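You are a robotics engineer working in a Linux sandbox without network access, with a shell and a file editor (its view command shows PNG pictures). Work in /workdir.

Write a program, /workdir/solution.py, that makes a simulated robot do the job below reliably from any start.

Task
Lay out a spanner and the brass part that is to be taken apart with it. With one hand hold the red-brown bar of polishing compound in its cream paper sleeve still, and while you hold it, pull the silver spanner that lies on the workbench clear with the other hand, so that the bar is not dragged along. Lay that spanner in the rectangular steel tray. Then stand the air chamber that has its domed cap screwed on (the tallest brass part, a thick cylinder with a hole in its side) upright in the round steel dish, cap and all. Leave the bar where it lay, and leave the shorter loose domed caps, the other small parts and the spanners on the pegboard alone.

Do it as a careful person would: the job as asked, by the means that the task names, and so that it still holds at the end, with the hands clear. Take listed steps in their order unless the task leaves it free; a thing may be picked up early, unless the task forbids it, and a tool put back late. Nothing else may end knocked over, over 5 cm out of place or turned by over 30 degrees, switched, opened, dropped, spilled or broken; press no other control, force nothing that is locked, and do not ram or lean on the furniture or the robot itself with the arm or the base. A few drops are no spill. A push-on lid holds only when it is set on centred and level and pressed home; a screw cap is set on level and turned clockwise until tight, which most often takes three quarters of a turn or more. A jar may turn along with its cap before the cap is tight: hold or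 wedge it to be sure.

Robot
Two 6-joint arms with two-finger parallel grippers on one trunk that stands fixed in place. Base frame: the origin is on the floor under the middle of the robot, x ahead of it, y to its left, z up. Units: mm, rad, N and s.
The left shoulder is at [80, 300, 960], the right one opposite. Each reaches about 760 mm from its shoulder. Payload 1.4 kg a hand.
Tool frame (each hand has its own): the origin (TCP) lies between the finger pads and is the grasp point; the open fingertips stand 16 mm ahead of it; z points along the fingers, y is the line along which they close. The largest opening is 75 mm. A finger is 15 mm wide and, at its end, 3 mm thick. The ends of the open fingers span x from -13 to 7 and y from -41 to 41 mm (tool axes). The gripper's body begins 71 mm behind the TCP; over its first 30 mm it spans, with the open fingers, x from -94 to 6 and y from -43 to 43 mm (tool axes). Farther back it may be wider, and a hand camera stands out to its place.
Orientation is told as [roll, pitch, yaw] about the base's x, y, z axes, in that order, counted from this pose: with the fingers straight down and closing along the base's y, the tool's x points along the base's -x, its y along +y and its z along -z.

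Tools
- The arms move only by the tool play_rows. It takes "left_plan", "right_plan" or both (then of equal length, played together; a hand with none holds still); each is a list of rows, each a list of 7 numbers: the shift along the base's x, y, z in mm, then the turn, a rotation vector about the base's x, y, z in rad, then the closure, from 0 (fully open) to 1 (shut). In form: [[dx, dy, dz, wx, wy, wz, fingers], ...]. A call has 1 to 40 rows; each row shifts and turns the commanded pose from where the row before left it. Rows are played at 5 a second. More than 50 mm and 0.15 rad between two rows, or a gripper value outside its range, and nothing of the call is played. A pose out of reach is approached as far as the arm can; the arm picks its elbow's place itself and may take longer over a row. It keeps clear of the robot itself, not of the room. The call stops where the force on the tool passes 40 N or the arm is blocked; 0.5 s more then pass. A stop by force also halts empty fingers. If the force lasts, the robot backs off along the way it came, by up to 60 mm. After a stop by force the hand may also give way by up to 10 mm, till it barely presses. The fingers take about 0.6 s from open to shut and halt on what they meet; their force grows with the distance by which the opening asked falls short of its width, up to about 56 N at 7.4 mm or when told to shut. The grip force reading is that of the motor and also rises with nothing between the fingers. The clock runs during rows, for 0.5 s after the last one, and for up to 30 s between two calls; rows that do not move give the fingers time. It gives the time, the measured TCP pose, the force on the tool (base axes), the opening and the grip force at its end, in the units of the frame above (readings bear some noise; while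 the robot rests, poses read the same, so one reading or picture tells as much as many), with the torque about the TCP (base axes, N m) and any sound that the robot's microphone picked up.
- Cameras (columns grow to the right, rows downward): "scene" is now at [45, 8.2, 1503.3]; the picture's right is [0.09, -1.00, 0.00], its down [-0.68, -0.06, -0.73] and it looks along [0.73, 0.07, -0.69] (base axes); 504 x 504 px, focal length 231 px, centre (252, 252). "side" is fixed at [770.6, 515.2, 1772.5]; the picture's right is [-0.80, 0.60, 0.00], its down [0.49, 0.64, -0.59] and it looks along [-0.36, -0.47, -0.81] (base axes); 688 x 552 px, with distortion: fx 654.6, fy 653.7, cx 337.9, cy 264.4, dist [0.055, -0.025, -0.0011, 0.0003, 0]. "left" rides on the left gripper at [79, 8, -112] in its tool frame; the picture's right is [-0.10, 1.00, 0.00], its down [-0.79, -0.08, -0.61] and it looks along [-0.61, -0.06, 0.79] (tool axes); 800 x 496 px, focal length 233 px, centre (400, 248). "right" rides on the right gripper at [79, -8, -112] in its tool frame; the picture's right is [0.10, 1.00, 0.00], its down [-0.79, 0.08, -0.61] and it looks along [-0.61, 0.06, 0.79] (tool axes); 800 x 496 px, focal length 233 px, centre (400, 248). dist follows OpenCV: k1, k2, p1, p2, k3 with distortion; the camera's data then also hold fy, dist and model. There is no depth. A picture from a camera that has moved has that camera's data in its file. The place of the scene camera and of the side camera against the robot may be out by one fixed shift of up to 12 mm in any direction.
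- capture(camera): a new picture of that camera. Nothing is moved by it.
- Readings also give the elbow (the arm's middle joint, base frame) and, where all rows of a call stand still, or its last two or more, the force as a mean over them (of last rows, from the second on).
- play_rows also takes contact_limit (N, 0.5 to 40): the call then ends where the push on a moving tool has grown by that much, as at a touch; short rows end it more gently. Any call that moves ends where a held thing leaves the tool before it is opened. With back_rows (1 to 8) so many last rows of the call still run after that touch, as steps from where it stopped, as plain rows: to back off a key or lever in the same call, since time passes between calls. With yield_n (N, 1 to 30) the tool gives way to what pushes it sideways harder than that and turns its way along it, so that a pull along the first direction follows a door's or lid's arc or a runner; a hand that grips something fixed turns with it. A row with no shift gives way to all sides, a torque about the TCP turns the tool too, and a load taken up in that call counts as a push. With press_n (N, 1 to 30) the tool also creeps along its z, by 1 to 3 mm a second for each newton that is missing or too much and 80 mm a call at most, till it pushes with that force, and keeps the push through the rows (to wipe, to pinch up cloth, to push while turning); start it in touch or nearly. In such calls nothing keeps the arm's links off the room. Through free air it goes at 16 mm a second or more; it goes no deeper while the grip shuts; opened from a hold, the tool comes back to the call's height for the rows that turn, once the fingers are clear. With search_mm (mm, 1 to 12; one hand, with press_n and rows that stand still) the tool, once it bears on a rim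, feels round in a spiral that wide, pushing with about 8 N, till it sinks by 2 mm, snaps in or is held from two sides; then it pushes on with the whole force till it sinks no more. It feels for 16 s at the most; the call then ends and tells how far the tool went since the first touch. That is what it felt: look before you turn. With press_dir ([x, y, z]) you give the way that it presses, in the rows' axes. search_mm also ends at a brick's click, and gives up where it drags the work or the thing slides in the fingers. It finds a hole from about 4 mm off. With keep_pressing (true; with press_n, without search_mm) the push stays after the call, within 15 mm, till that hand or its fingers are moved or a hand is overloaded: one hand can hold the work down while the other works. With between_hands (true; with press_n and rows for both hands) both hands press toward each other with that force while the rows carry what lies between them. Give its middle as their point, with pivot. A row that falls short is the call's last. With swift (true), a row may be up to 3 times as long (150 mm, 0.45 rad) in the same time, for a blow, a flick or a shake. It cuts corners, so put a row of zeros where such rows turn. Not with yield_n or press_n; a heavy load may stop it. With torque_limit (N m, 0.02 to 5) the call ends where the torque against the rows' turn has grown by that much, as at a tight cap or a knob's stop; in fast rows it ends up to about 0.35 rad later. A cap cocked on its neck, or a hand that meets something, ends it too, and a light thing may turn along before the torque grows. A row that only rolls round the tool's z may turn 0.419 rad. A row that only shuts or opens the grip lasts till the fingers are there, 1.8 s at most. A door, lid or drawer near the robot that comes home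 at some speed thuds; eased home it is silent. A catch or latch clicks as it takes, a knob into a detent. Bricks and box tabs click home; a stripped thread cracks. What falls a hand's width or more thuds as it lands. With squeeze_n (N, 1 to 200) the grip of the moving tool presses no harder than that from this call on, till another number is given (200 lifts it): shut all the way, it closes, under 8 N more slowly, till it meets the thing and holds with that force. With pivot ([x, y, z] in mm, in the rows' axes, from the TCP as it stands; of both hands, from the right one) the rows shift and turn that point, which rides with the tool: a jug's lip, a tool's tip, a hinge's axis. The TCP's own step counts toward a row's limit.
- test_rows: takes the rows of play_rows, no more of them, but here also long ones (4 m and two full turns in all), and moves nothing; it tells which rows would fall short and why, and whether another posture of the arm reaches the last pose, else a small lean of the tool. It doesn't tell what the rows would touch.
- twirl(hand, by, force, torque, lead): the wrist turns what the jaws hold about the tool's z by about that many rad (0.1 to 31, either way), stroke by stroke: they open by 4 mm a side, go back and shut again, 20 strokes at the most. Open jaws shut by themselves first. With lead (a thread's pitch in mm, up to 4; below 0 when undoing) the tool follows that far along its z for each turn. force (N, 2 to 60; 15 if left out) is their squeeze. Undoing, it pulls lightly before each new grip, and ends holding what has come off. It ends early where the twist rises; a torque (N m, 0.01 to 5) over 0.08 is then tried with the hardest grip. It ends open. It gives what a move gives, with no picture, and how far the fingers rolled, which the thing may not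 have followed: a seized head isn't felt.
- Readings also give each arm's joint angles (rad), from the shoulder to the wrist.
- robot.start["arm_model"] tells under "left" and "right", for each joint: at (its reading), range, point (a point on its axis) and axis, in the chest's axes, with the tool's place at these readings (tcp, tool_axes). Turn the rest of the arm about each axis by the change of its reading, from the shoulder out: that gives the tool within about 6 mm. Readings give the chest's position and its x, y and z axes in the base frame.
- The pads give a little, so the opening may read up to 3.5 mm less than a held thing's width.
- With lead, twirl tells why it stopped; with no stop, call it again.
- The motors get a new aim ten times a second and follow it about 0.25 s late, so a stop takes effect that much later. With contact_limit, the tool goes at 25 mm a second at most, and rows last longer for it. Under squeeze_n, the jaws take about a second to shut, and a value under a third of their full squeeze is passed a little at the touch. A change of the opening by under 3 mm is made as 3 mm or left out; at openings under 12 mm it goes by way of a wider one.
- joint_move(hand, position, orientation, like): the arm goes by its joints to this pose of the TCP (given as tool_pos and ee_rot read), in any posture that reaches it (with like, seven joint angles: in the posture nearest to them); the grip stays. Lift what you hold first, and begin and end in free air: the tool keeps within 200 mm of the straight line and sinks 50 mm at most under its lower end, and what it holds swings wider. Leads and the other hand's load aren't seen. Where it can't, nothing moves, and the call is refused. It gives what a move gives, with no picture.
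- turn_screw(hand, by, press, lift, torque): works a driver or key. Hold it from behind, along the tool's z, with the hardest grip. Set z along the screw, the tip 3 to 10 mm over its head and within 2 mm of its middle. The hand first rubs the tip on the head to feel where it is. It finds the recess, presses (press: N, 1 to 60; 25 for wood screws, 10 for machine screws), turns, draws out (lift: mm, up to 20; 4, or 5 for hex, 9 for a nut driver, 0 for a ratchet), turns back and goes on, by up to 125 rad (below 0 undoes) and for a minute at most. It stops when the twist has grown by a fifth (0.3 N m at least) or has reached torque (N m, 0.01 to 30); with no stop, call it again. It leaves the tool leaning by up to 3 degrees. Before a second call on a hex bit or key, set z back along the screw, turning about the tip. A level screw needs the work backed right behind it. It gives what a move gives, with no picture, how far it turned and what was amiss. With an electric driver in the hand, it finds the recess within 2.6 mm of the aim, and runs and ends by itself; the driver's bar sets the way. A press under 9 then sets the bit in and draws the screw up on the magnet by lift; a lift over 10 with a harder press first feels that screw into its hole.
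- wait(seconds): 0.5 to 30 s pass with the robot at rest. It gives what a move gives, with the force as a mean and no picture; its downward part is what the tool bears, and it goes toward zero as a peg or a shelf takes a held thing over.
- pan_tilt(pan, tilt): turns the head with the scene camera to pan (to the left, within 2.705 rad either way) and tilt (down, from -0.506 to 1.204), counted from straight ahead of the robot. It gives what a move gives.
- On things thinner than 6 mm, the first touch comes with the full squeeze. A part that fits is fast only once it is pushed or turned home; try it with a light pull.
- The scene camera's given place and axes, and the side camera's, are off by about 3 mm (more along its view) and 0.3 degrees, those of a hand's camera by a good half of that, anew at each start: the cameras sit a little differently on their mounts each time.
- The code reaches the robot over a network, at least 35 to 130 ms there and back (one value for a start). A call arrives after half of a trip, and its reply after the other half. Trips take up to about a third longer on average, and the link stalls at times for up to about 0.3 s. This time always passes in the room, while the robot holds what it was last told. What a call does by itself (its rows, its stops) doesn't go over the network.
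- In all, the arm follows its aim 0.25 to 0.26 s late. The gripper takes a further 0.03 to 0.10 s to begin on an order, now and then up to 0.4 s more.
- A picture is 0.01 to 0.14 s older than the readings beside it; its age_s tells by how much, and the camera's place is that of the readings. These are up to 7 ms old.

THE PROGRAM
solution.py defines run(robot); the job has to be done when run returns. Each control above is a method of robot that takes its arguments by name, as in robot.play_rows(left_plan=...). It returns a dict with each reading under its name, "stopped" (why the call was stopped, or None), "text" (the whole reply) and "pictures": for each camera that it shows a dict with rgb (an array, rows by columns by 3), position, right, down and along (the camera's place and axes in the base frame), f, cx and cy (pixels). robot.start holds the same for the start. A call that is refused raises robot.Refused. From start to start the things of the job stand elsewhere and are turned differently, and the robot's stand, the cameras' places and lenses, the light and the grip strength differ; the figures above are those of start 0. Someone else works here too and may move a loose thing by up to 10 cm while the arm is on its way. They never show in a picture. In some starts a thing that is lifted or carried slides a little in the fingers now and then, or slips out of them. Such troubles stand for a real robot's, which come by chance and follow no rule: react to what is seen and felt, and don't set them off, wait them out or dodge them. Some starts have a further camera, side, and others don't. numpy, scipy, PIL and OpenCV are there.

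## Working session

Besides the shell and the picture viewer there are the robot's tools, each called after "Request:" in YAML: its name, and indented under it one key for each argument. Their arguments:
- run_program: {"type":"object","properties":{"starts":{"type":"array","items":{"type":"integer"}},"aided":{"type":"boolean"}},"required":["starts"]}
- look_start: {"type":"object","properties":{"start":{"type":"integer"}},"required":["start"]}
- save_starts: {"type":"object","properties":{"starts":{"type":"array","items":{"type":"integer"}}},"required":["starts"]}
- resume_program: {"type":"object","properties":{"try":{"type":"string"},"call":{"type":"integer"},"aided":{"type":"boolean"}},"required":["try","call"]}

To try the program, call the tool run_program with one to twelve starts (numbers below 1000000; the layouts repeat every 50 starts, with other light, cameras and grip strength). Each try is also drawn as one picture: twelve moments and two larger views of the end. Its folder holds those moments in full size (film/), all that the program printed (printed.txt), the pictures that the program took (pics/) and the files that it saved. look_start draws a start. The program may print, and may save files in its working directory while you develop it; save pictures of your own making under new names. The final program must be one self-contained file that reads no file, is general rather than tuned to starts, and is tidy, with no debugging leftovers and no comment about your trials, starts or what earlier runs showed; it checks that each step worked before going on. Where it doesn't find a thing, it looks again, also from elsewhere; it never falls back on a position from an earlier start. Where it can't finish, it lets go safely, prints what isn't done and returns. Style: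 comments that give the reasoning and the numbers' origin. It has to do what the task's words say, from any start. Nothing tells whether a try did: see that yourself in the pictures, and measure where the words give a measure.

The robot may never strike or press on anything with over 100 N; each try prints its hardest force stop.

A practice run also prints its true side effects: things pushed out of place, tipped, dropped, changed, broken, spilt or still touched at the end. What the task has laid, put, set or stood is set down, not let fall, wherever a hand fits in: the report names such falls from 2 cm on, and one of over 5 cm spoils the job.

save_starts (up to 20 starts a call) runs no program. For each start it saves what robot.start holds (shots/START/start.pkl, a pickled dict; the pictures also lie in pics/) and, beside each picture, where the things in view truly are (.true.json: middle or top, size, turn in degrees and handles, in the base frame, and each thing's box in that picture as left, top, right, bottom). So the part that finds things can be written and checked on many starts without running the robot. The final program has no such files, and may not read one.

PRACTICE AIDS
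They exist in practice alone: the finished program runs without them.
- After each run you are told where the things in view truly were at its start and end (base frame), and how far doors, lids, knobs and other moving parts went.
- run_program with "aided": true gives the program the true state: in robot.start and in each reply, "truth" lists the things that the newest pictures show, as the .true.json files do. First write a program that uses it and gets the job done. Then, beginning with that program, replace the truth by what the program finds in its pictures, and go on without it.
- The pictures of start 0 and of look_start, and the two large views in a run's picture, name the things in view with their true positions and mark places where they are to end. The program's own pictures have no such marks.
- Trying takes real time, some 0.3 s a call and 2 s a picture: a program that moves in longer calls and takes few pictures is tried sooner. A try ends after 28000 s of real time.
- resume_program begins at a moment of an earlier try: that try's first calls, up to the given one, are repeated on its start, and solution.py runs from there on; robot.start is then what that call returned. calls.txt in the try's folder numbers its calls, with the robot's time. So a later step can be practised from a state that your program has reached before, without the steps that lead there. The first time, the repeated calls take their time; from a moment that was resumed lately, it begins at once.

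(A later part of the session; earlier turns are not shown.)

```bash
cd /workdir && ls -la . src dev && cat src/a_head.py src/b_view.py
```

```text
.:
total 40
drwxr-xr-x  8 agent agent 4096 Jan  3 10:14 .
drwxr-xr-x 22 root  root  4096 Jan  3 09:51 ..
drwxr-xr-x  3 agent agent 4096 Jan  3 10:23 dev
drwxr-xr-x  2 agent agent 4096 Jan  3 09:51 pics
drwxr-xr-x 12 agent agent 4096 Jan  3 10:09 runs
drwxr-xr-x 32 agent agent 4096 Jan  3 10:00 shots
-rw-r--r--  1 agent agent 1748 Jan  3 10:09 solution.py
drwxr-xr-x  2 agent agent 4096 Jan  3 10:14 src
drwxr-xr-x  3 agent agent 4096 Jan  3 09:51 start0

dev:
total 52
drwxr-xr-x 3 agent agent 4096 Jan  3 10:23 .
drwxr-xr-x 8 agent agent 4096 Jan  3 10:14 ..
drwxr-xr-x 2 agent agent 4096 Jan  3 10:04 __pycache__
-rw-r--r-- 1 agent agent 4341 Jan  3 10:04 core.py
-rw-r--r-- 1 agent agent 1935 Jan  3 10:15 data.py
-rw-r--r-- 1 agent agent  980 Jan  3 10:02 kin.py
-rw-r--r-- 1 agent agent  274 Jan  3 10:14 load.py
-rw-r--r-- 1 agent agent  398 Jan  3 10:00 mont.py
-rw-r--r-- 1 agent agent 3745 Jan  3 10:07 reg.py
-rw-r--r-- 1 agent agent  951 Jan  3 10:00 summ.py
-rw-r--r-- 1 agent agent  837 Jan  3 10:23 t_det.py
-rw-r--r-- 1 agent agent 1066 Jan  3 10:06 viz.py

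src:
total 36
drwxr-xr-x 2 agent agent  4096 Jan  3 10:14 .
drwxr-xr-x 8 agent agent  4096 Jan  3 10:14 ..
-rw-r--r-- 1 agent agent  2544 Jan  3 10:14 a_head.py
-rw-r--r-- 1 agent agent  9571 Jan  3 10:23 b_view.py
-rw-r--r-- 1 agent agent 12062 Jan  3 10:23 c_shapes.py
"""Lay the spanner in the tray while the bar is held, then stand the air chamber in the dish.

Units are mm, rad and N. Places are told in the bench map: the base frame as the head camera
sees it. The hands' readings are several degrees off, so each hand picture is matched to the
mottling of the bench top in that map, which tells where the hand truly is.
"""
from collections import namedtuple

import cv2
import numpy as np
from scipy.spatial import cKDTree
from scipy.spatial.transform import Rotation

BENCH = 880.0                       # height of the bench top; the fingers confirm it by touch
EX, EY, UP = np.eye(3)
HANDS = {"left": 1, "right": -1}    # the side of the base's y that each shoulder is on


class GiveUp(Exception):
    """The job cannot be taken further."""


# ---------------------------------------------------------------- poses
# A pose is a 4 x 4 matrix. All helpers also take stacks of them.

def unit(v):
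    return v / np.maximum(np.linalg.norm(v, axis=-1, keepdims=True), 1e-9)


def dot(a, b):
    return (a * b).sum(-1)


def pose(shift=(0, 0, 0), axes=np.eye(3)):
    shift = np.asarray(shift, float)
    out = np.zeros(np.broadcast_shapes(shift.shape[:-1], axes.shape[:-2]) + (4, 4))
    out[..., :3, :3], out[..., :3, 3], out[..., 3, 3] = axes, shift, 1
    return out


def turn(vector):
    vector = np.asarray(vector, float)
    matrices = Rotation.from_rotvec(vector.reshape(-1, 3)).as_matrix()
    return matrices.reshape(vector.shape[:-1] + (3, 3))


def about(axis, angle):
    return turn(np.multiply.outer(angle, axis))


def place(T):
    return T[..., :3, 3]


def axes(T):
    return T[..., :3, :3]


def apply(T, points):
    return points @ np.swapaxes(axes(T), -1, -2) + place(T)[..., None, :]


def moved(T, shift=(0, 0, 0), spin=(0, 0, 0)):
    """T shifted, and turned about its own origin, in the outer frame's axes."""
    return pose(place(T) + shift, turn(spin) @ axes(T))


def step_to(A, B):
    """The shift and the rotation vector that take A to B, as six numbers."""
    spin = Rotation.from_matrix(axes(B) @ np.swapaxes(axes(A), -1, -2)).as_rotvec()
    return np.concatenate([place(B) - place(A), spin], -1)


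def apart(A, B):
    step = step_to(A, B)
    return np.linalg.norm(step[..., :3], axis=-1), np.linalg.norm(step[..., 3:], axis=-1)


def between(A, B, shares):
    steps = np.multiply.outer(shares, step_to(A, B))
    return moved(A, steps[..., :3], steps[..., 3:])


def combinations(*values):
    return [v.ravel() for v in np.meshgrid(*values, indexing="ij")]


# ---------------------------------------------------------------- pictures

def blur(image, sigma):
    return cv2.GaussianBlur(image, (0, 0), sigma)


def sample(image, uv):
    """Image values at any array of (column, row); zero outside the image."""
    flat = np.asarray(uv, np.float32).reshape(-1, 2)
    # cv2.remap takes no more than 32767 rows or columns, hence the folding.
    folded = np.pad(flat, ((0, -len(flat) % 1024), (0, 0))).reshape(-1, 1024, 2)
    values = cv2.remap(image, folded, None, cv2.INTER_LINEAR).reshape((-1,) + image.shape[2:])
    return values[:len(flat)].reshape(uv.shape[:-1] + image.shape[2:])


def disc(radius):
    return cv2.getStructuringElement(cv2.MORPH_ELLIPSE, (2 * radius + 1,) * 2)


class View:
    """One picture with its camera's pose. Log colours make all cues free of the exposure."""

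    def __init__(self, picture):
        self.log = np.log(picture["rgb"].astype(np.float32) + 8)
        red, green, blue = np.moveaxis(blur(self.log, 0.6), 2, 0)
        self.colour = np.dstack([(red + green + blue) / 3, red - green, green - blue])
        self.ground = None          # the bare bench's colour in each cell of the bench map
        self.camera = pose(picture["position"], Rotation.from_matrix(np.column_stack(
            [picture["right"], picture["down"], picture["along"]])).as_matrix())
        self.focal = picture["f"]
        self.centre = np.array([picture["cx"], picture["cy"]]) - 0.5
        self.free = np.pad(np.ones(np.subtract(self.log.shape[:2], 4), np.float32), 2)
        self.fields = {}

    def project(self, points):
        local = (points - place(self.camera)) @ axes(self.camera)
        return local[..., :2] * self.focal / np.maximum(local[..., 2:], 1e-3) + self.centre

    def outline(self, points, margin):
        """A mask of what the convex hull of the points covers, widened by margin pixels."""
        mask = np.zeros(self.free.shape, np.uint8)
        hull = cv2.convexHull(np.clip(self.project(points), -5000, 5000).astype(np.int32))
        return cv2.dilate(cv2.fillConvexPoly(mask, hull, 1), disc(margin)) > 0

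    def edges(self, sigma):
        """Per pixel: the edge direction at twice its angle, and whether the pixel is of use.

        Doubling the angle drops the edge's sign, as steel may be lighter or darker than its
        ground. The strength levels off softly, so that glints don't outvote faint outlines.
        """
        sigma = round(2 * sigma) / 2
        if sigma not in self.fields:
            dy, dx = np.gradient(blur(self.log, 0.8), axis=(0, 1))
            xx, xy, yy = [(a * b).mean(2) for a, b in ((dx, dx), (dx, dy), (dy, dy))]
            tensor = np.dstack([xx - yy, 2 * xy, xx + yy]) * self.free[..., None]
            grain = max(np.median(xx + yy), 0.006 ** 2)
            if sigma:
                tensor = blur(tensor, sigma)
            power = tensor[..., 2:] + 1e-9
            strength = np.sqrt(power) / (np.sqrt(power) + 3 * np.sqrt(grain))
            self.fields[sigma] = np.dstack([tensor[..., :2] / power * strength, self.free])
        return self.fields[sigma]


class BenchMap:
    """The bench top as the head camera saw it, laid out flat."""

    CELL = 2.0                          # finer than the head camera's 3 mm a pixel
    CORNER = np.array([260.0, -760.0])  # the map covers all that the arms can reach

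    def __init__(self, view):
        x, y = np.meshgrid(np.arange(350) * self.CELL, np.arange(760) * self.CELL)
        self.cells = np.dstack([x + self.CORNER[0], y + self.CORNER[1], 0 * x + BENCH])
        self.view = view
        self.mottling, self.smooth = self.flatten(view)
        # Most of what is smooth 450 to 700 mm ahead is bench; its hue tells the rest of it.
        hue = sample(blur(view.colour, 1), view.project(self.cells))[..., 1:]
        ahead = (self.smooth > 0) & (abs(self.cells[..., 0] - 575) < 125)
        alike = (self.smooth > 0) & (abs(hue - np.median(hue[ahead], 0)) < (0.09, 0.2)).all(2)
        # The floors of tray and dish are smooth too, but are islands of under 20000 mm2.
        _, labels, stats, _ = cv2.connectedComponentsWithStats(alike.astype(np.uint8))
        self.bare = alike & (stats[labels, cv2.CC_STAT_AREA] * self.CELL ** 2 > 25000)
        self.learn_ground(view)

    @classmethod
    def cell_of(cls, points):
        return (points[..., :2] - cls.CORNER) / cls.CELL

    def learn_ground(self, view):
        """Sheen and shade change the bench's colour from place to place and view to view."""
        uv = view.project(self.cells)
        weight = (self.bare * (sample(view.free, uv) > 0.99)).astype(np.float32)[..., None]
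        colour = sample(view.colour, uv) * weight
        overall = colour.sum((0, 1)) / (weight.sum() + 1e-6)
        sigma = 35 / self.CELL
        view.ground = (blur(colour, sigma) + 0.01 * overall) / (blur(weight, sigma)[..., None] + 0.01)

    def flatten(self, view):
        """The mottling that a view shows in each cell, and the cells where it shows it."""
        uv = view.project(self.cells)
        offset = self.cells - place(view.camera)
        depth = offset @ view.camera[:3, 2]
        pixel_length = depth / view.focal * np.linalg.norm(offset, axis=2) / -offset[..., 2]
        grey = view.log.mean(2)
        # Near a hand camera a cell spans several pixels, which must be averaged first.
        grey = np.where(depth < 0.6 * self.CELL * view.focal,
                        sample(blur(grey, 1.6), uv), sample(blur(grey, 0.6), uv))
        # Mottles are about 15 mm across and change by under 3 % a mm; things have steeper edges.
        seen = (sample(view.free, uv) > 0.99) & (pixel_length < 9)
        steep = np.hypot(*np.gradient(blur(grey, 1))) > 0.03 * self.CELL
        smooth = cv2.erode((seen & ~steep).astype(np.uint8), disc(2))
        smooth = cv2.morphologyEx(smooth, cv2.MORPH_OPEN, disc(3)).astype(np.float32)

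        def mean(values, mm):
            return blur(values * smooth, mm / self.CELL) / (blur(smooth, mm / self.CELL) + 1e-4)

        # A band pass removes grain and lighting; damping by its local power tames shadows.
        band = mean(grey, 2.5) - mean(grey, 12)
        power = mean(band ** 2, 15)
        usual = np.median(power[smooth > 0]) if smooth.any() else 1.0
        return (2 * band * np.sqrt(usual) / (power + usual) * smooth).astype(np.float32), smooth

    def register(self, view, tcp, guess=None):
        """Put a hand's view where its mottling matches the map's.

        Returns the correction (shift, and turn about the TCP) and the correlation reached.
        Without a guess, all turns up to 9 degrees are tried.
        """
        as_read = view.camera
        lever = place(as_read) - tcp

        def camera(fix):
            return pose(tcp + fix[:3] + turn(fix[3:]) @ lever, turn(fix[3:]) @ axes(as_read))

        def rays(fix, count):
            view.camera = camera(fix)
            values, smooth = self.flatten(view)
            chosen = np.flatnonzero(smooth)
            chosen = chosen[::len(chosen) // count + 1]
            offsets = self.cells.reshape(-1, 3)[chosen] - place(view.camera)
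            return offsets @ turn(fix[3:]), values.ravel()[chosen]

        def landing(fix, directions):
            spin = turn(fix[3:])
            eye, down = tcp + fix[:3] + spin @ lever, directions @ spin.T
            return self.cell_of(eye + down * (BENCH - eye[2]) / np.minimum(down[:, 2:], -1e-3))

        def refine(fix, directions, values, layers):
            # Gauss-Newton, tied weakly to the start so that a narrow view cannot wander off.
            start, tie = fix, 10 / np.array([12, 12, 12, 0.05, 0.05, 0.05]) ** 2
            nudges = np.diag([0.1, 0.1, 0.1, 1e-4, 1e-4, 1e-4])
            for _ in range(12):
                cells = landing(fix, directions)
                found = sample(layers, cells)
                mapped, slope, weight = found[:, 0], found[:, 1:3], found[:, 3]
                match = weight @ (values * mapped) / np.sqrt(
                    (weight @ values ** 2 + 20) * (weight @ mapped ** 2 + 20))
                miss = values - match * mapped
                jacobian = np.array([dot(landing(fix + n, directions) - cells, slope) / n.sum()
                                     for n in nudges])
                weighted = jacobian * weight / (1 + miss ** 2)
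                fix = fix + np.linalg.solve(weighted @ jacobian.T * max(match, 0.3) + np.diag(tie),
                                            weighted @ miss - tie * (fix - start))
            return fix, match

        def layers_of(mottling):
            return np.dstack([mottling, *np.gradient(mottling)[::-1],
                              cv2.erode(self.smooth, disc(1))])

        coarse = layers_of(blur(self.mottling, 1.5))
        directions, values = rays(np.zeros(6) if guess is None else guess, 3000)
        if len(values) < 300:
            return guess, 0.0
        starts = [guess]
        if guess is None:
            spins = np.radians(np.transpose(combinations(*[np.arange(-9, 9.1, 1.5)] * 3)))
            tries = np.pad(spins[np.linalg.norm(spins, axis=1) < np.radians(9.1)], ((0, 0), (3, 0)))
            fits = [values @ sample(coarse, landing(t, directions))[:, 0] for t in tries]
            starts = tries[np.argsort(fits)[-30:]]
        fix = max((refine(s, directions, values, coarse) for s in starts), key=lambda r: r[1])[0]
        fix, match = refine(fix, *rays(fix, 20000), layers_of(self.mottling))
        view.camera = camera(fix)
        self.learn_ground(view)
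        return fix, match
```

```bash
cd /workdir && cat src/c_shapes.py dev/core.py dev/load.py dev/data.py dev/t_det.py solution.py
```

```text
# ---------------------------------------------------------------- the things' shapes
# Sizes were measured in close-up pictures. Each thing's frame has its origin under its middle,
# on the surface that it rests on, and x along its length.

def line(start, end, spacing):
    count = max(2, int(np.linalg.norm(np.subtract(end, start)) / spacing) + 1)
    return np.linspace(start, end, count)


def arc(x, y, radius, start, end, z, spacing):
    count = max(3, int(np.radians(abs(end - start)) * radius / spacing) + 1)
    angle = np.radians(np.linspace(start, end, count))
    return np.column_stack([x + radius * np.cos(angle), y + radius * np.sin(angle), 0 * angle + z])


def rectangle(half_x, half_y, corner, z, spacing):
    """A rectangle with round corners, counter-clockwise."""
    bends = [arc(sx * (half_x - corner), sy * (half_y - corner), corner, a, a + 90, z, spacing)
             for sx, sy, a in ((1, 1, 0), (-1, 1, 90), (-1, -1, 180), (1, -1, 270))]
    sides = [line(bends[i - 1][-1], bends[i][0], spacing)[:-1] for i in range(4)]
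    return np.concatenate([part for pair in zip(sides, bends) for part in pair])


def lattice(xs, ys, zs):
    return np.column_stack(combinations(xs, ys, zs)).astype(float)


# Colours as ranges of (brightness, red over green, green over blue), in natural logs, less
# those of the bare bench nearby. They span what the head and hand cameras show of each.
GROUND = ((-0.6, -0.05, -0.2), (0.15, 0.05, 0.1))
CREAM = ((0.35, -0.08, -0.15), (1.4, 0.1, 0.15))
RED_BROWN = ((-0.6, 0.15, -0.1), (0.5, 0.8, 0.25))
STEEL = ((0.25, -0.15, -0.3), (1.6, 0.1, 0.03))
DULL_STEEL = ((-0.2, -0.15, -0.45), (1.4, 0.1, -0.03))
BRASS = ((-1.1, 0.08, 0.1), (0.0, 0.4, 0.55))
COLOUR_SLACK = np.array([0.15, 0.05, 0.08])


class Shape:
    """What a thing looks like, and the room that it takes.

    edges    polylines that show in a picture
    feet     counter-clockwise polylines that show only on the side that faces the camera
    patches  pairs of points and the colour to be seen there
    solid    points that fill the thing, for keeping clear of it
    period   the turn about z after which it looks the same; 0 for a round thing
    """

    def __init__(self, edges, patches, solid, period, feet=()):
        lines = list(edges) + list(feet)
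        self.points = np.concatenate([(c[1:] + c[:-1]) / 2 for c in lines])
        self.tangents = unit(np.concatenate([np.diff(c, axis=0) for c in lines]))
        self.is_foot = np.arange(len(self.points)) >= sum(len(c) - 1 for c in edges)
        self.patches, self.solid, self.period = patches, solid, period

    def facing(self, poses, eye):
        """The poses in which the edges and patches are drawn for this eye."""
        return poses

    def contour(self, poses, eye, every):
        """Points on the edges at these poses, their directions, and which of them show."""
        turned = np.swapaxes(axes(poses), -1, -2)
        points, tangents = apply(poses, self.points[::every]), self.tangents[::every] @ turned
        outward = np.cross(self.tangents[::every], UP) @ turned
        return points, tangents, ~self.is_foot[::every] | (dot(outward, eye - points) > 0)


class TurnedShape(Shape):
    """A domed part turned about its z. It is drawn for an eye on its -x side and follows the
    eye round; the dome's outline also tips to stay square to the line of sight."""

    def __init__(self, edges, patches, solid, dome_height, dome_radius):
        self.dome_centre = dome_height * UP
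        dome = arc(0, 0, dome_radius, -90, 90, 0, 3)[:, ::-1] + self.dome_centre
        super().__init__(edges + [dome], patches, solid, 0)
        self.on_dome = np.arange(len(self.points)) > len(self.points) - len(dome)

    def facing(self, poses, eye):
        axis = poses[:, :3, 2]
        side = unit(np.cross(axis, place(poses) - eye))
        return pose(place(poses), np.stack([np.cross(side, axis), side, axis], 2))

    def contour(self, poses, eye, every):
        poses = self.facing(poses, eye)
        points, tangents, shown = super().contour(poses, eye, every)
        centre = apply(poses, self.dome_centre[None])
        sight, side = unit(centre[:, 0] - eye), poses[:, :3, 1]
        tipped = np.stack([sight, side, np.cross(sight, side)], 1)
        dome = self.on_dome[::every]
        points[:, dome] = centre + (self.points[::every][dome] - self.dome_centre) @ tipped
        tangents[:, dome] = self.tangents[::every][dome] @ tipped
        return points, tangents, shown


def spanner_shape():
    # 174 long: a ring of 21 at -x, a shaft 13.5 wide whose middle is 4 above the bench, and a
    # head of 30 whose 13 jaw is set at 15 degrees.
    shaft = [np.concatenate([line((-66, s * 7.3, 4), (-30, s * 6.8, 4), 3)[:-1],
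                             line((-30, s * 6.8, 4), (40, s * 7.0, 4), 3)[:-1],
                             line((40, s * 7.0, 4), (62, s * 9.0, 4), 3)]) for s in (1, -1)]
    ring = [arc(-76.5, 0, 10.5, 45, 315, 5, 2), arc(-76.5, 0, 6.8, 0, 360, 7, 2)]
    jaw = [line((-3, s * 6.6, 5), (12, s * 6.6, 5), 2) for s in (1, -1)]
    cheeks = [arc(0, 0, 15, s * 35, s * 135, 4.5, 2) for s in (1, -1)]
    head = [apply(pose((74.5, 0, 0), about(UP, np.radians(15))), c) for c in jaw + cheeks]
    edges = shaft + ring + head
    along = np.linspace(-55, 55, 8)
    patches = [(lattice(along, [0], [5]), STEEL), (lattice(along, [-19, 19], [2]), GROUND)]
    return Shape(edges, patches, np.concatenate(edges)[::2], 2 * np.pi)


def bar_shape():
    # 120 x 36 x 26; the sleeve ends 36 short of the +x end.
    return Shape([rectangle(60, 18, 1.5, 25.5, 3), line((24, -18, 26), (24, 18, 26), 3)],
                 [(lattice([-52, -30, -8, 15], [-11, 0, 11], [26]), CREAM),
                  (lattice([33, 50], [-9, 0, 9], [26]), RED_BROWN)],
                 lattice(np.linspace(-60, 60, 21), np.linspace(-18, 18, 7), [8, 17, 26]),
                 2 * np.pi, feet=[rectangle(60, 18, 1.5, 0.5, 6)])


def tray_shape():
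    # 170 x 115 x 22 over the rim.
    return Shape([rectangle(84.5, 57, 13, 21.5, 4)],
                 [(lattice([-50, -17, 17, 50], [-25, 0, 25], [12]), STEEL)],
                 np.concatenate([rectangle(84, 56.5, 13, z, 4) for z in (12, 22)]), np.pi)


def dish_shape():
    # 150 across and 42 high.
    return Shape([arc(0, 0, 74.5, 0, 360, 41.5, 4)],
                 [(lattice([-35, 0, 35], [-35, 0, 35], [42]), DULL_STEEL),
                  (arc(0, 0, 95, 0, 360, 30, 40), GROUND)],
                 np.concatenate([arc(0, 0, 74, 0, 360, z, 4) for z in (14, 28, 42)]), 0)


def chamber_shape():
    # A body of 30 x 42, and on it a cap 27 across with a knurled band; 87 high in all.
    flanks = [line((0, s * r0, z0), (0, s * r1, z1), 2.5) for s in (1, -1)
              for r0, z0, r1, z1 in ((14.6, 0, 14.6, 42), (13.8, 42, 12.8, 74))]
    bands = [arc(0, 0, r, 100, 260, z, 3) for r, z in ((15, 0.5), (14.5, 41.5), (14, 53))]
    solid = np.concatenate([arc(0, 0, 15 if z < 80 else 7, 0, 360, z, 6)
                            for z in np.linspace(0, 87, 12)])
    patches = [(lattice([0], [-6, 6], [0, 12, 24, 36]), BRASS),
               (lattice([0], [-5, 5], [48, 58, 68]), BRASS),
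               (lattice([0], [-26, 26], [0, 15, 30, 45]), GROUND)]
    return TurnedShape(flanks + bands, patches, solid, 74, 12.8)


SHAPES = {"bar": bar_shape(), "spanner": spanner_shape(), "tray": tray_shape(),
          "dish": dish_shape(), "chamber": chamber_shape()}


# ---------------------------------------------------------------- finding things

def likeness(shape, views, poses, slack):
    """How well the views' edges follow the shape's at each pose: 0 by chance, near 1 at best.

    Edges count up to about slack mm away. What no view shows counts as chance.
    """
    every = max(1, int(slack))
    total, shown, full = np.zeros(len(poses)), np.zeros(len(poses)), np.ones(len(poses))
    for view in views:
        eye = place(view.camera)
        distance = np.linalg.norm(place(poses).mean(0) - eye)
        field = view.edges(0.4 * slack * view.focal / distance)
        for first in range(0, len(poses), 4000):
            part = slice(first, first + 4000)
            points, tangents, facing = shape.contour(poses[part], eye, every)
            uv = view.project(points)
            du, dv = np.moveaxis(view.project(points + tangents) - uv, -1, 0)
            found = sample(field, uv)
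            agree = (found[..., 0] * (dv * dv - du * du) - found[..., 1] * 2 * du * dv)
            total[part] += dot(agree / (du * du + dv * dv + 1e-9), facing)
            shown[part] += dot(found[..., 2], facing)
            full[part] = facing.sum(1)
    return total / np.maximum(shown, 0.6 * full * len(views))


def patch_fit(view, poses, points, colours):
    """How many of the points show a colour in the given range, and how many are in view."""
    uv = view.project(apply(poses, points))
    ground = sample(view.ground, BenchMap.cell_of(place(poses)))
    colour = sample(view.colour, uv) - ground[:, None]
    excess = (colour - np.clip(colour, *colours)) / COLOUR_SLACK
    free = sample(view.free, uv)
    return dot(np.exp(-np.minimum(dot(excess, excess), 20)), free), free.sum(1)


def colour_fit(shape, views, poses):
    """From 0 to 1: how well the shape's patches have their colours at each pose."""
    fit = 1.0
    for patch in shape.patches:
        right, shown = np.sum([patch_fit(view, shape.facing(poses, place(view.camera)), *patch)
                               for view in views], 0)
        fit = fit * right / (shown + 1e-3)
    return fit ** (1 / len(shape.patches))


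def polish(shape, views, start, shifts, spins, slacks=(4, 2, 1, 0.5, 0.25)):
    """Climb to the best pose near start, along the given directions and about the given axes."""
    moves = np.array([[*s, 0, 0, 0] for s in shifts] + [[0, 0, 0, *(s / 60)] for s in spins])
    pattern = np.transpose(combinations(*[(0, -1, 1)] * len(moves))) @ moves
    best = start
    for slack in slacks:
        for _ in range(8):
            tries = moved(best, *np.hsplit(pattern * slack * 0.7, 2))
            scores = likeness(shape, views, tries, slack)
            best = tries[scores.argmax()]
            if scores.argmax() == 0:
                break
    return best, scores.max()


def search(shape, views, middle, reach):
    """The likeliest pose, and its score, of a thing that rests as it does in middle.

    The first view proposes places within reach (in x and y) of middle, by colours and then by
    edges; all views together judge them.
    """
    step, view = 5.0, views[0]
    x, y = combinations(*[np.arange(-r, r + 1, step) for r in reach])
    places = moved(middle, np.column_stack([x, y, 0 * x]))
    # Where bare bench shows at the thing's core, no turn of it needs trying.
    core = shape.solid.mean(0)[None] + lattice([-3, 3], [-3, 3], [0])
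    bare, shown = patch_fit(view, places, core, GROUND)
    places = places[(bare < 0.9 * shown) | (np.hypot(x, y) < 2 * step)]
    # Turns of 0.13 rad move the ends of the longest things by no more than a step.
    poses = np.concatenate([moved(places, spin=yaw * UP)
                            for yaw in np.arange(0, max(shape.period, 0.1), 0.13)])
    tint = np.concatenate([colour_fit(shape, [view], part)
                           for part in np.array_split(poses, len(poses) // 5000 + 1)])
    shortlist = np.argsort(-tint)[:10000]
    poses = poses[shortlist]
    scores = likeness(shape, [view], poses, step) * tint[shortlist]
    found = []
    for _ in range(5):
        start = poses[scores.argmax()]
        scores[np.linalg.norm(place(poses) - place(start), axis=1) < 15] = -1
        # Either end may be the one in front: the ends differ only in small details.
        for spin in (0, np.pi) if shape.period > np.pi else (0,):
            best, edges = polish(shape, views, moved(start, spin=spin * UP), (EX, EY),
                                 [UP] if shape.period else [])
            found.append((best, edges * colour_fit(shape, views, best[None])[0]))
    return sorted(found, key=lambda f: -f[1])


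import numpy as np, pickle
from scipy.spatial.transform import Rotation as Rot
np.set_printoptions(precision=3,suppress=True,linewidth=170)
R0=np.diag([-1.,1.,-1.])
UP=np.array([0,0,1.])
def unit(v): return v/np.linalg.norm(v,axis=-1,keepdims=True)
def rpy2R(r): return Rot.from_euler('xyz',r).as_matrix()@R0
def R2rpy(R): return Rot.from_matrix(R@R0.T).as_euler('xyz')
def rv(v): return Rot.from_rotvec(v).as_matrix()
def log(R): return Rot.from_matrix(R).as_rotvec()
class Kin:
    # own angles: yaw, shoulder, elbow, wrist pitch, wrist yaw, roll
    L2,L3,B3,L4,L6,X6=264.,np.hypot(245,60),np.arctan2(60,245),74.,166.2,44.
    LO=np.array([-2.58,-1.536,0.035,-1.536,-1.536,-2.059]); HI=np.array([2.58,2.059,3.054,1.536,1.536,2.059])
    def __init__(s,hand): s.base=np.array([60.,300. if hand=='left' else -300.,960.]); s.hand=hand
    def ik(s,p,R):
        x,z=R[...,0],R[...,2]
        W=p-s.X6*x-s.L6*z-s.base
        yaw=np.arctan2(W[...,1],W[...,0])
        e=np.stack([np.cos(yaw),np.sin(yaw),0*yaw],-1); n=np.cross(UP,e)
        q5=np.arcsin(np.clip((z*n).sum(-1),-1,1))
        pitch=np.arctan2((z*e).sum(-1),z[...,2])%(2*np.pi)  # from up, forward
        r=(W*e).sum(-1)-20-s.L4*np.sin(pitch); h=W[...,2]-s.L4*np.cos(pitch)
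        d=np.hypot(r,h)
        c=(d*d-s.L2**2-s.L3**2)/(2*s.L2*s.L3)
        bend=np.arccos(np.clip(c,-1,1))
        q2=np.arctan2(r,h)-np.arctan2(s.L3*np.sin(bend),s.L2+s.L3*np.cos(bend))
        q3=bend+s.B3
        q4=pitch-q2-q3
        x0=np.cos(pitch)[...,None]*e-np.sin(pitch)[...,None]*UP
        q6=np.arctan2((np.cross(x0,x)*z).sum(-1),(x0*x).sum(-1))
        q=np.stack([yaw,q2,q3,q4,q5,q6],-1)
        return q,s.L2+s.L3-d
    def fk(s,q,full=False):
        q=np.asarray(q,float)
        yaw,q2,q3,q4,q5,q6=np.moveaxis(q,-1,0)
        e=np.stack([np.cos(yaw),np.sin(yaw),0*yaw],-1); n=np.cross(UP,e)
        D=lambda a: np.sin(a)[...,None]*e+np.cos(a)[...,None]*UP
        S=s.base+20*e; E=S+s.L2*D(q2); J4=E+s.L3*D(q2+q3-s.B3); pitch=q2+q3+q4
        W=J4+s.L4*D(pitch)
        z=np.cos(q5)[...,None]*D(pitch)+np.sin(q5)[...,None]*n
        x0=D(pitch+np.pi/2)
        x=np.cos(q6)[...,None]*x0+np.sin(q6)[...,None]*np.cross(z,x0)
        R=np.stack([x,np.cross(z,x),z],-1); p=W+s.L6*z+s.X6*x
        return (p,R,S,E,J4,W) if full else (p,R)
    def margin(s,q): return np.minimum(q-s.LO,s.HI-q).min(-1)
def look_pose(z,xhint):
    z=unit(np.array(z,float)); x=np.array(xhint,float); x=unit(x-z*(x@z))
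    return np.stack([x,np.cross(z,x),z],1)
class Bot:
    def __init__(s,robot):
        s.r=robot; s.last=robot.start; s.kin={h:Kin(h) for h in('left','right')}; s.grip={'left':0.,'right':0.}; s.log=[]
    def pose(s,h): return np.array(s.last[h+'_tool_pos']),rpy2R(s.last[h+'_ee_rot'])
    def rows(s,h,p,R,joint=False,step=45,astep=0.14,n=None):
        p0,R0_=s.pose(h); k=s.kin[h]
        t=np.linspace(0,1,201)
        if joint:
            qa=k.ik(p0,R0_)[0]; qb=k.ik(p,R)[0]; P,Rs=k.fk(qa+t[:,None]*(qb-qa))
        else:
            P=p0+t[:,None]*(p-p0); Rs=rv(t[:,None]*log(R@R0_.T))@R0_
        c=np.maximum(np.linalg.norm(np.diff(P,axis=0),axis=1)/step,np.linalg.norm(log(Rs[1:]@Rs[:-1].transpose(0,2,1)),axis=1)/astep)
        c=np.r_[0,np.cumsum(c)]; m=max(1,int(np.ceil(c[-1]*1.05)))
        i=np.searchsorted(c,np.linspace(0,c[-1],m+1)); i[0]=0;i[-1]=200
        return [list(P[b]-P[a])+list(log(Rs[b]@Rs[a].T))+[s.grip[h]] for a,b in zip(i[:-1],i[1:])]
    def play(s,plans,**kw):
        n=max(len(v) for v in plans.values())
        plans={h+'_plan':[[float(x) for x in r] for r in v]+[[0.]*6+[s.grip[h]]]*(n-len(v)) for h,v in plans.items()}
        for i in range(0,n,40):
            s.last=s.r.play_rows(**{k:v[i:i+40] for k,v in plans.items()},**kw)
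            extra={k:v for k,v in s.last.items() if 'hand' in k}
            if s.last['stopped'] or extra: print('   !!',s.last['stopped'],extra)
        return s.last
    def go(s,h,p,R,joint=False,step=45,**kw):
        return s.play({h:s.rows(h,np.array(p,float),R,joint,step)},**kw)
    def cap(s,c,tag=''):
        r=s.r.capture(camera=c); pic=dict(r['pictures'][c]); pic['read']={k:v for k,v in s.last.items() if k not in('pictures','text','truth')}; pic['truth']=r.get('truth'); pic['cam']=c; pic['tag']=tag
        s.log.append(pic); return pic
    def save(s): pickle.dump(s.log,open('log.pkl','wb'))
import glob, sys, types
def load():
    m=types.ModuleType('sol'); src=''.join(open(f).read() for f in sorted(glob.glob('/workdir/src/*.py')))
    open('/tmp/sol_cat.py','w').write(src); exec(compile(src,'/tmp/sol_cat.py','exec'),m.__dict__); sys.modules['sol']=m; return m
import sys,time,pickle,json; sys.path.insert(0,'/workdir/dev')
from load import load; load()
from sol import *
np.set_printoptions(precision=2,suppress=True,linewidth=190)
N={'bar':'bar of polishing compound','spanner':'13 mm spanner','tray':'steel parts tray','dish':'steel parts dish','chamber':'air chamber'}
def truth(s):
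    T={}
    for c in ('scene','left','right','side'):
        try:
            for t in json.load(open(f'/workdir/shots/{s%50}/pics/000_{c}.true.json'))['things']: T.setdefault(t['name'],t)
        except FileNotFoundError: pass
    out={}
    for n,k in N.items():
        t=T.get(k) or T.get({'tray':'parts tray','dish':'dish'}.get(n)); c=t.get('centre') or t['top']
        out[n]=pose((c[0],c[1],BENCH),about(UP,np.radians(t['yaw'])))
    return out
def save(f,im): cv2.imwrite(f,np.ascontiguousarray(im[...,::-1]))
def tile(ims,n):
    h=max(i.shape[0] for i in ims); w=max(i.shape[1] for i in ims)
    ims=[cv2.copyMakeBorder(i,0,h-i.shape[0],0,w-i.shape[1],0) for i in ims]
    while len(ims)%n: ims.append(np.zeros_like(ims[0]))
    return np.vstack([np.hstack(ims[i:i+n]) for i in range(0,len(ims),n)])
def rgb(v): return np.clip(np.exp(v.log)-8,0,255).astype(np.uint8)
def draw(im,v,shape,T,col=(255,0,255),k=1):
    P,_,f=shape.contour(T[None],place(v.camera),1)
    for u in (v.project(P[0][f[0]])+.5)*k:
        if 0<=u[0]<im.shape[1] and 0<=u[1]<im.shape[0]: im[int(u[1]),int(u[0])]=col
def views(s):
    L=pickle.load(open(f'/workdir/runs/005_start{s}/log.pkl','rb'))
    v0=View(L[0]); v0.tag='scene'; M=BenchMap(v0); out=[v0]
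    for c in L[2:]:
        v=View(c); v.tag=c['tag']; v.cam=c['cam']; m=np.ones(v.free.shape,np.uint8)
        cv2.fillPoly(m,[np.array([[335,200],[350,200],[350,330],[455,330],[455,200],[475,200],[600,320],[530,496],[280,496],[200,330]])],0); v.free*=m
        v.fix,v.match=M.register(v,np.array(c['read'][c['cam']+'_tool_pos'])); out.append(v)
    return M,out
import sys; sys.path.insert(0,'dev')
from data import *
import multiprocessing as mp
cv2.setNumThreads(1)
def job(s):
    M,V=views(s); T=truth(s); out=''
    for vs in (V[:1],V[:3]):
        out+=f'{s:2d}'; t=time.time()
        for n in N:
            f=search(SHAPES[n],vs,pose((530,0,BENCH)),(220,600))
            e=[np.linalg.norm(place(a)[:2]-place(T[n])[:2]) for a,b in f]
            good=[b for (a,b),d in zip(f,e) if d<20]; bad=[b for (a,b),d in zip(f,e) if d>=40]
            dy=np.degrees(step_to(T[n],f[0][0])[5]); dy=(dy+90)%180-90 if n=='tray' else dy if SHAPES[n].period else 0
            out+=' | %s %.2f/%.2f e%2.0f %4.0f'%(n[:3],max(good+[0]),max(bad+[0]),e[0],dy)
        out+=' %.0fs\n'%(time.time()-t)
    return out
with mp.Pool(2) as p:
    for o in p.imap(job,(1,2,4,5,8,13,17,21)): print(o,end='',flush=True)
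import sys; sys.path.insert(0,'/workdir/dev')
from core import *
def ori(yaw,pitch,tilt=0): return Rot.from_euler('ZXY',np.radians([yaw,tilt,-pitch])).as_matrix()@R0
def run(robot):
    b=Bot(robot); S={'left':1,'right':-1}; out=open('notes.txt','w')
    sys.stdout=out
    def both(f,joint=True): b.play({h:b.rows(h,*f(h,S[h]),joint) for h in S})
    both(lambda h,s:(np.r_[b.pose(h)[0][:2],1015],b.pose(h)[1]),False)
    park=lambda h,s:(np.array([190,s*570,1040.]),ori(s*65,12))
    both(park)
    T={}
    for tilt in (0.45,0.9):
        b.last=robot.pan_tilt(pan=0,tilt=tilt); c=b.cap('scene','clear')
        for t in c['truth']: T.setdefault(t['name'],t)
    both(lambda h,s:(np.array([430,s*300,1100.]),ori(0,28)))
    for h in S: b.cap(h,'survey')
    both(lambda h,s:(np.array([450,s*170,1090.]),ori(-s*20,28)))
    for h in S: b.cap(h,'survey2')
    both(park)
    for h,names in (('left',['steel parts dish','air chamber','bar of polishing compound']),('right',['steel parts tray','13 mm spanner'])):
        k=b.kin[h]
        for n in names:
            if n not in T: continue
            p=np.array(T[n]['centre']); d=p-k.base; yaw=np.degrees(np.arctan2(d[1],d[0])); p[2]=1010
            p[:2]-=20*unit(d[:2])
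            for pitch in range(10,50,5):
                R=ori(yaw,pitch); q,sl=k.ik(p,R)
                if sl>8 and k.margin(q)>0.1:
                    b.go(h,p+[0,0,15],R,True); b.cap(h,n)
                    if n in('13 mm spanner','bar of polishing compound','steel parts tray'):
                        b.go(h,p-[0,0,50],R); b.cap(h,n); b.go(h,p+[0,0,15],R)
                    break
        b.go(h,*park(h,S[h]),True)
    pickle.dump(T,open('truth.pkl','wb'))
    b.save(); sys.stdout=sys.__stdout__; out.close()
```

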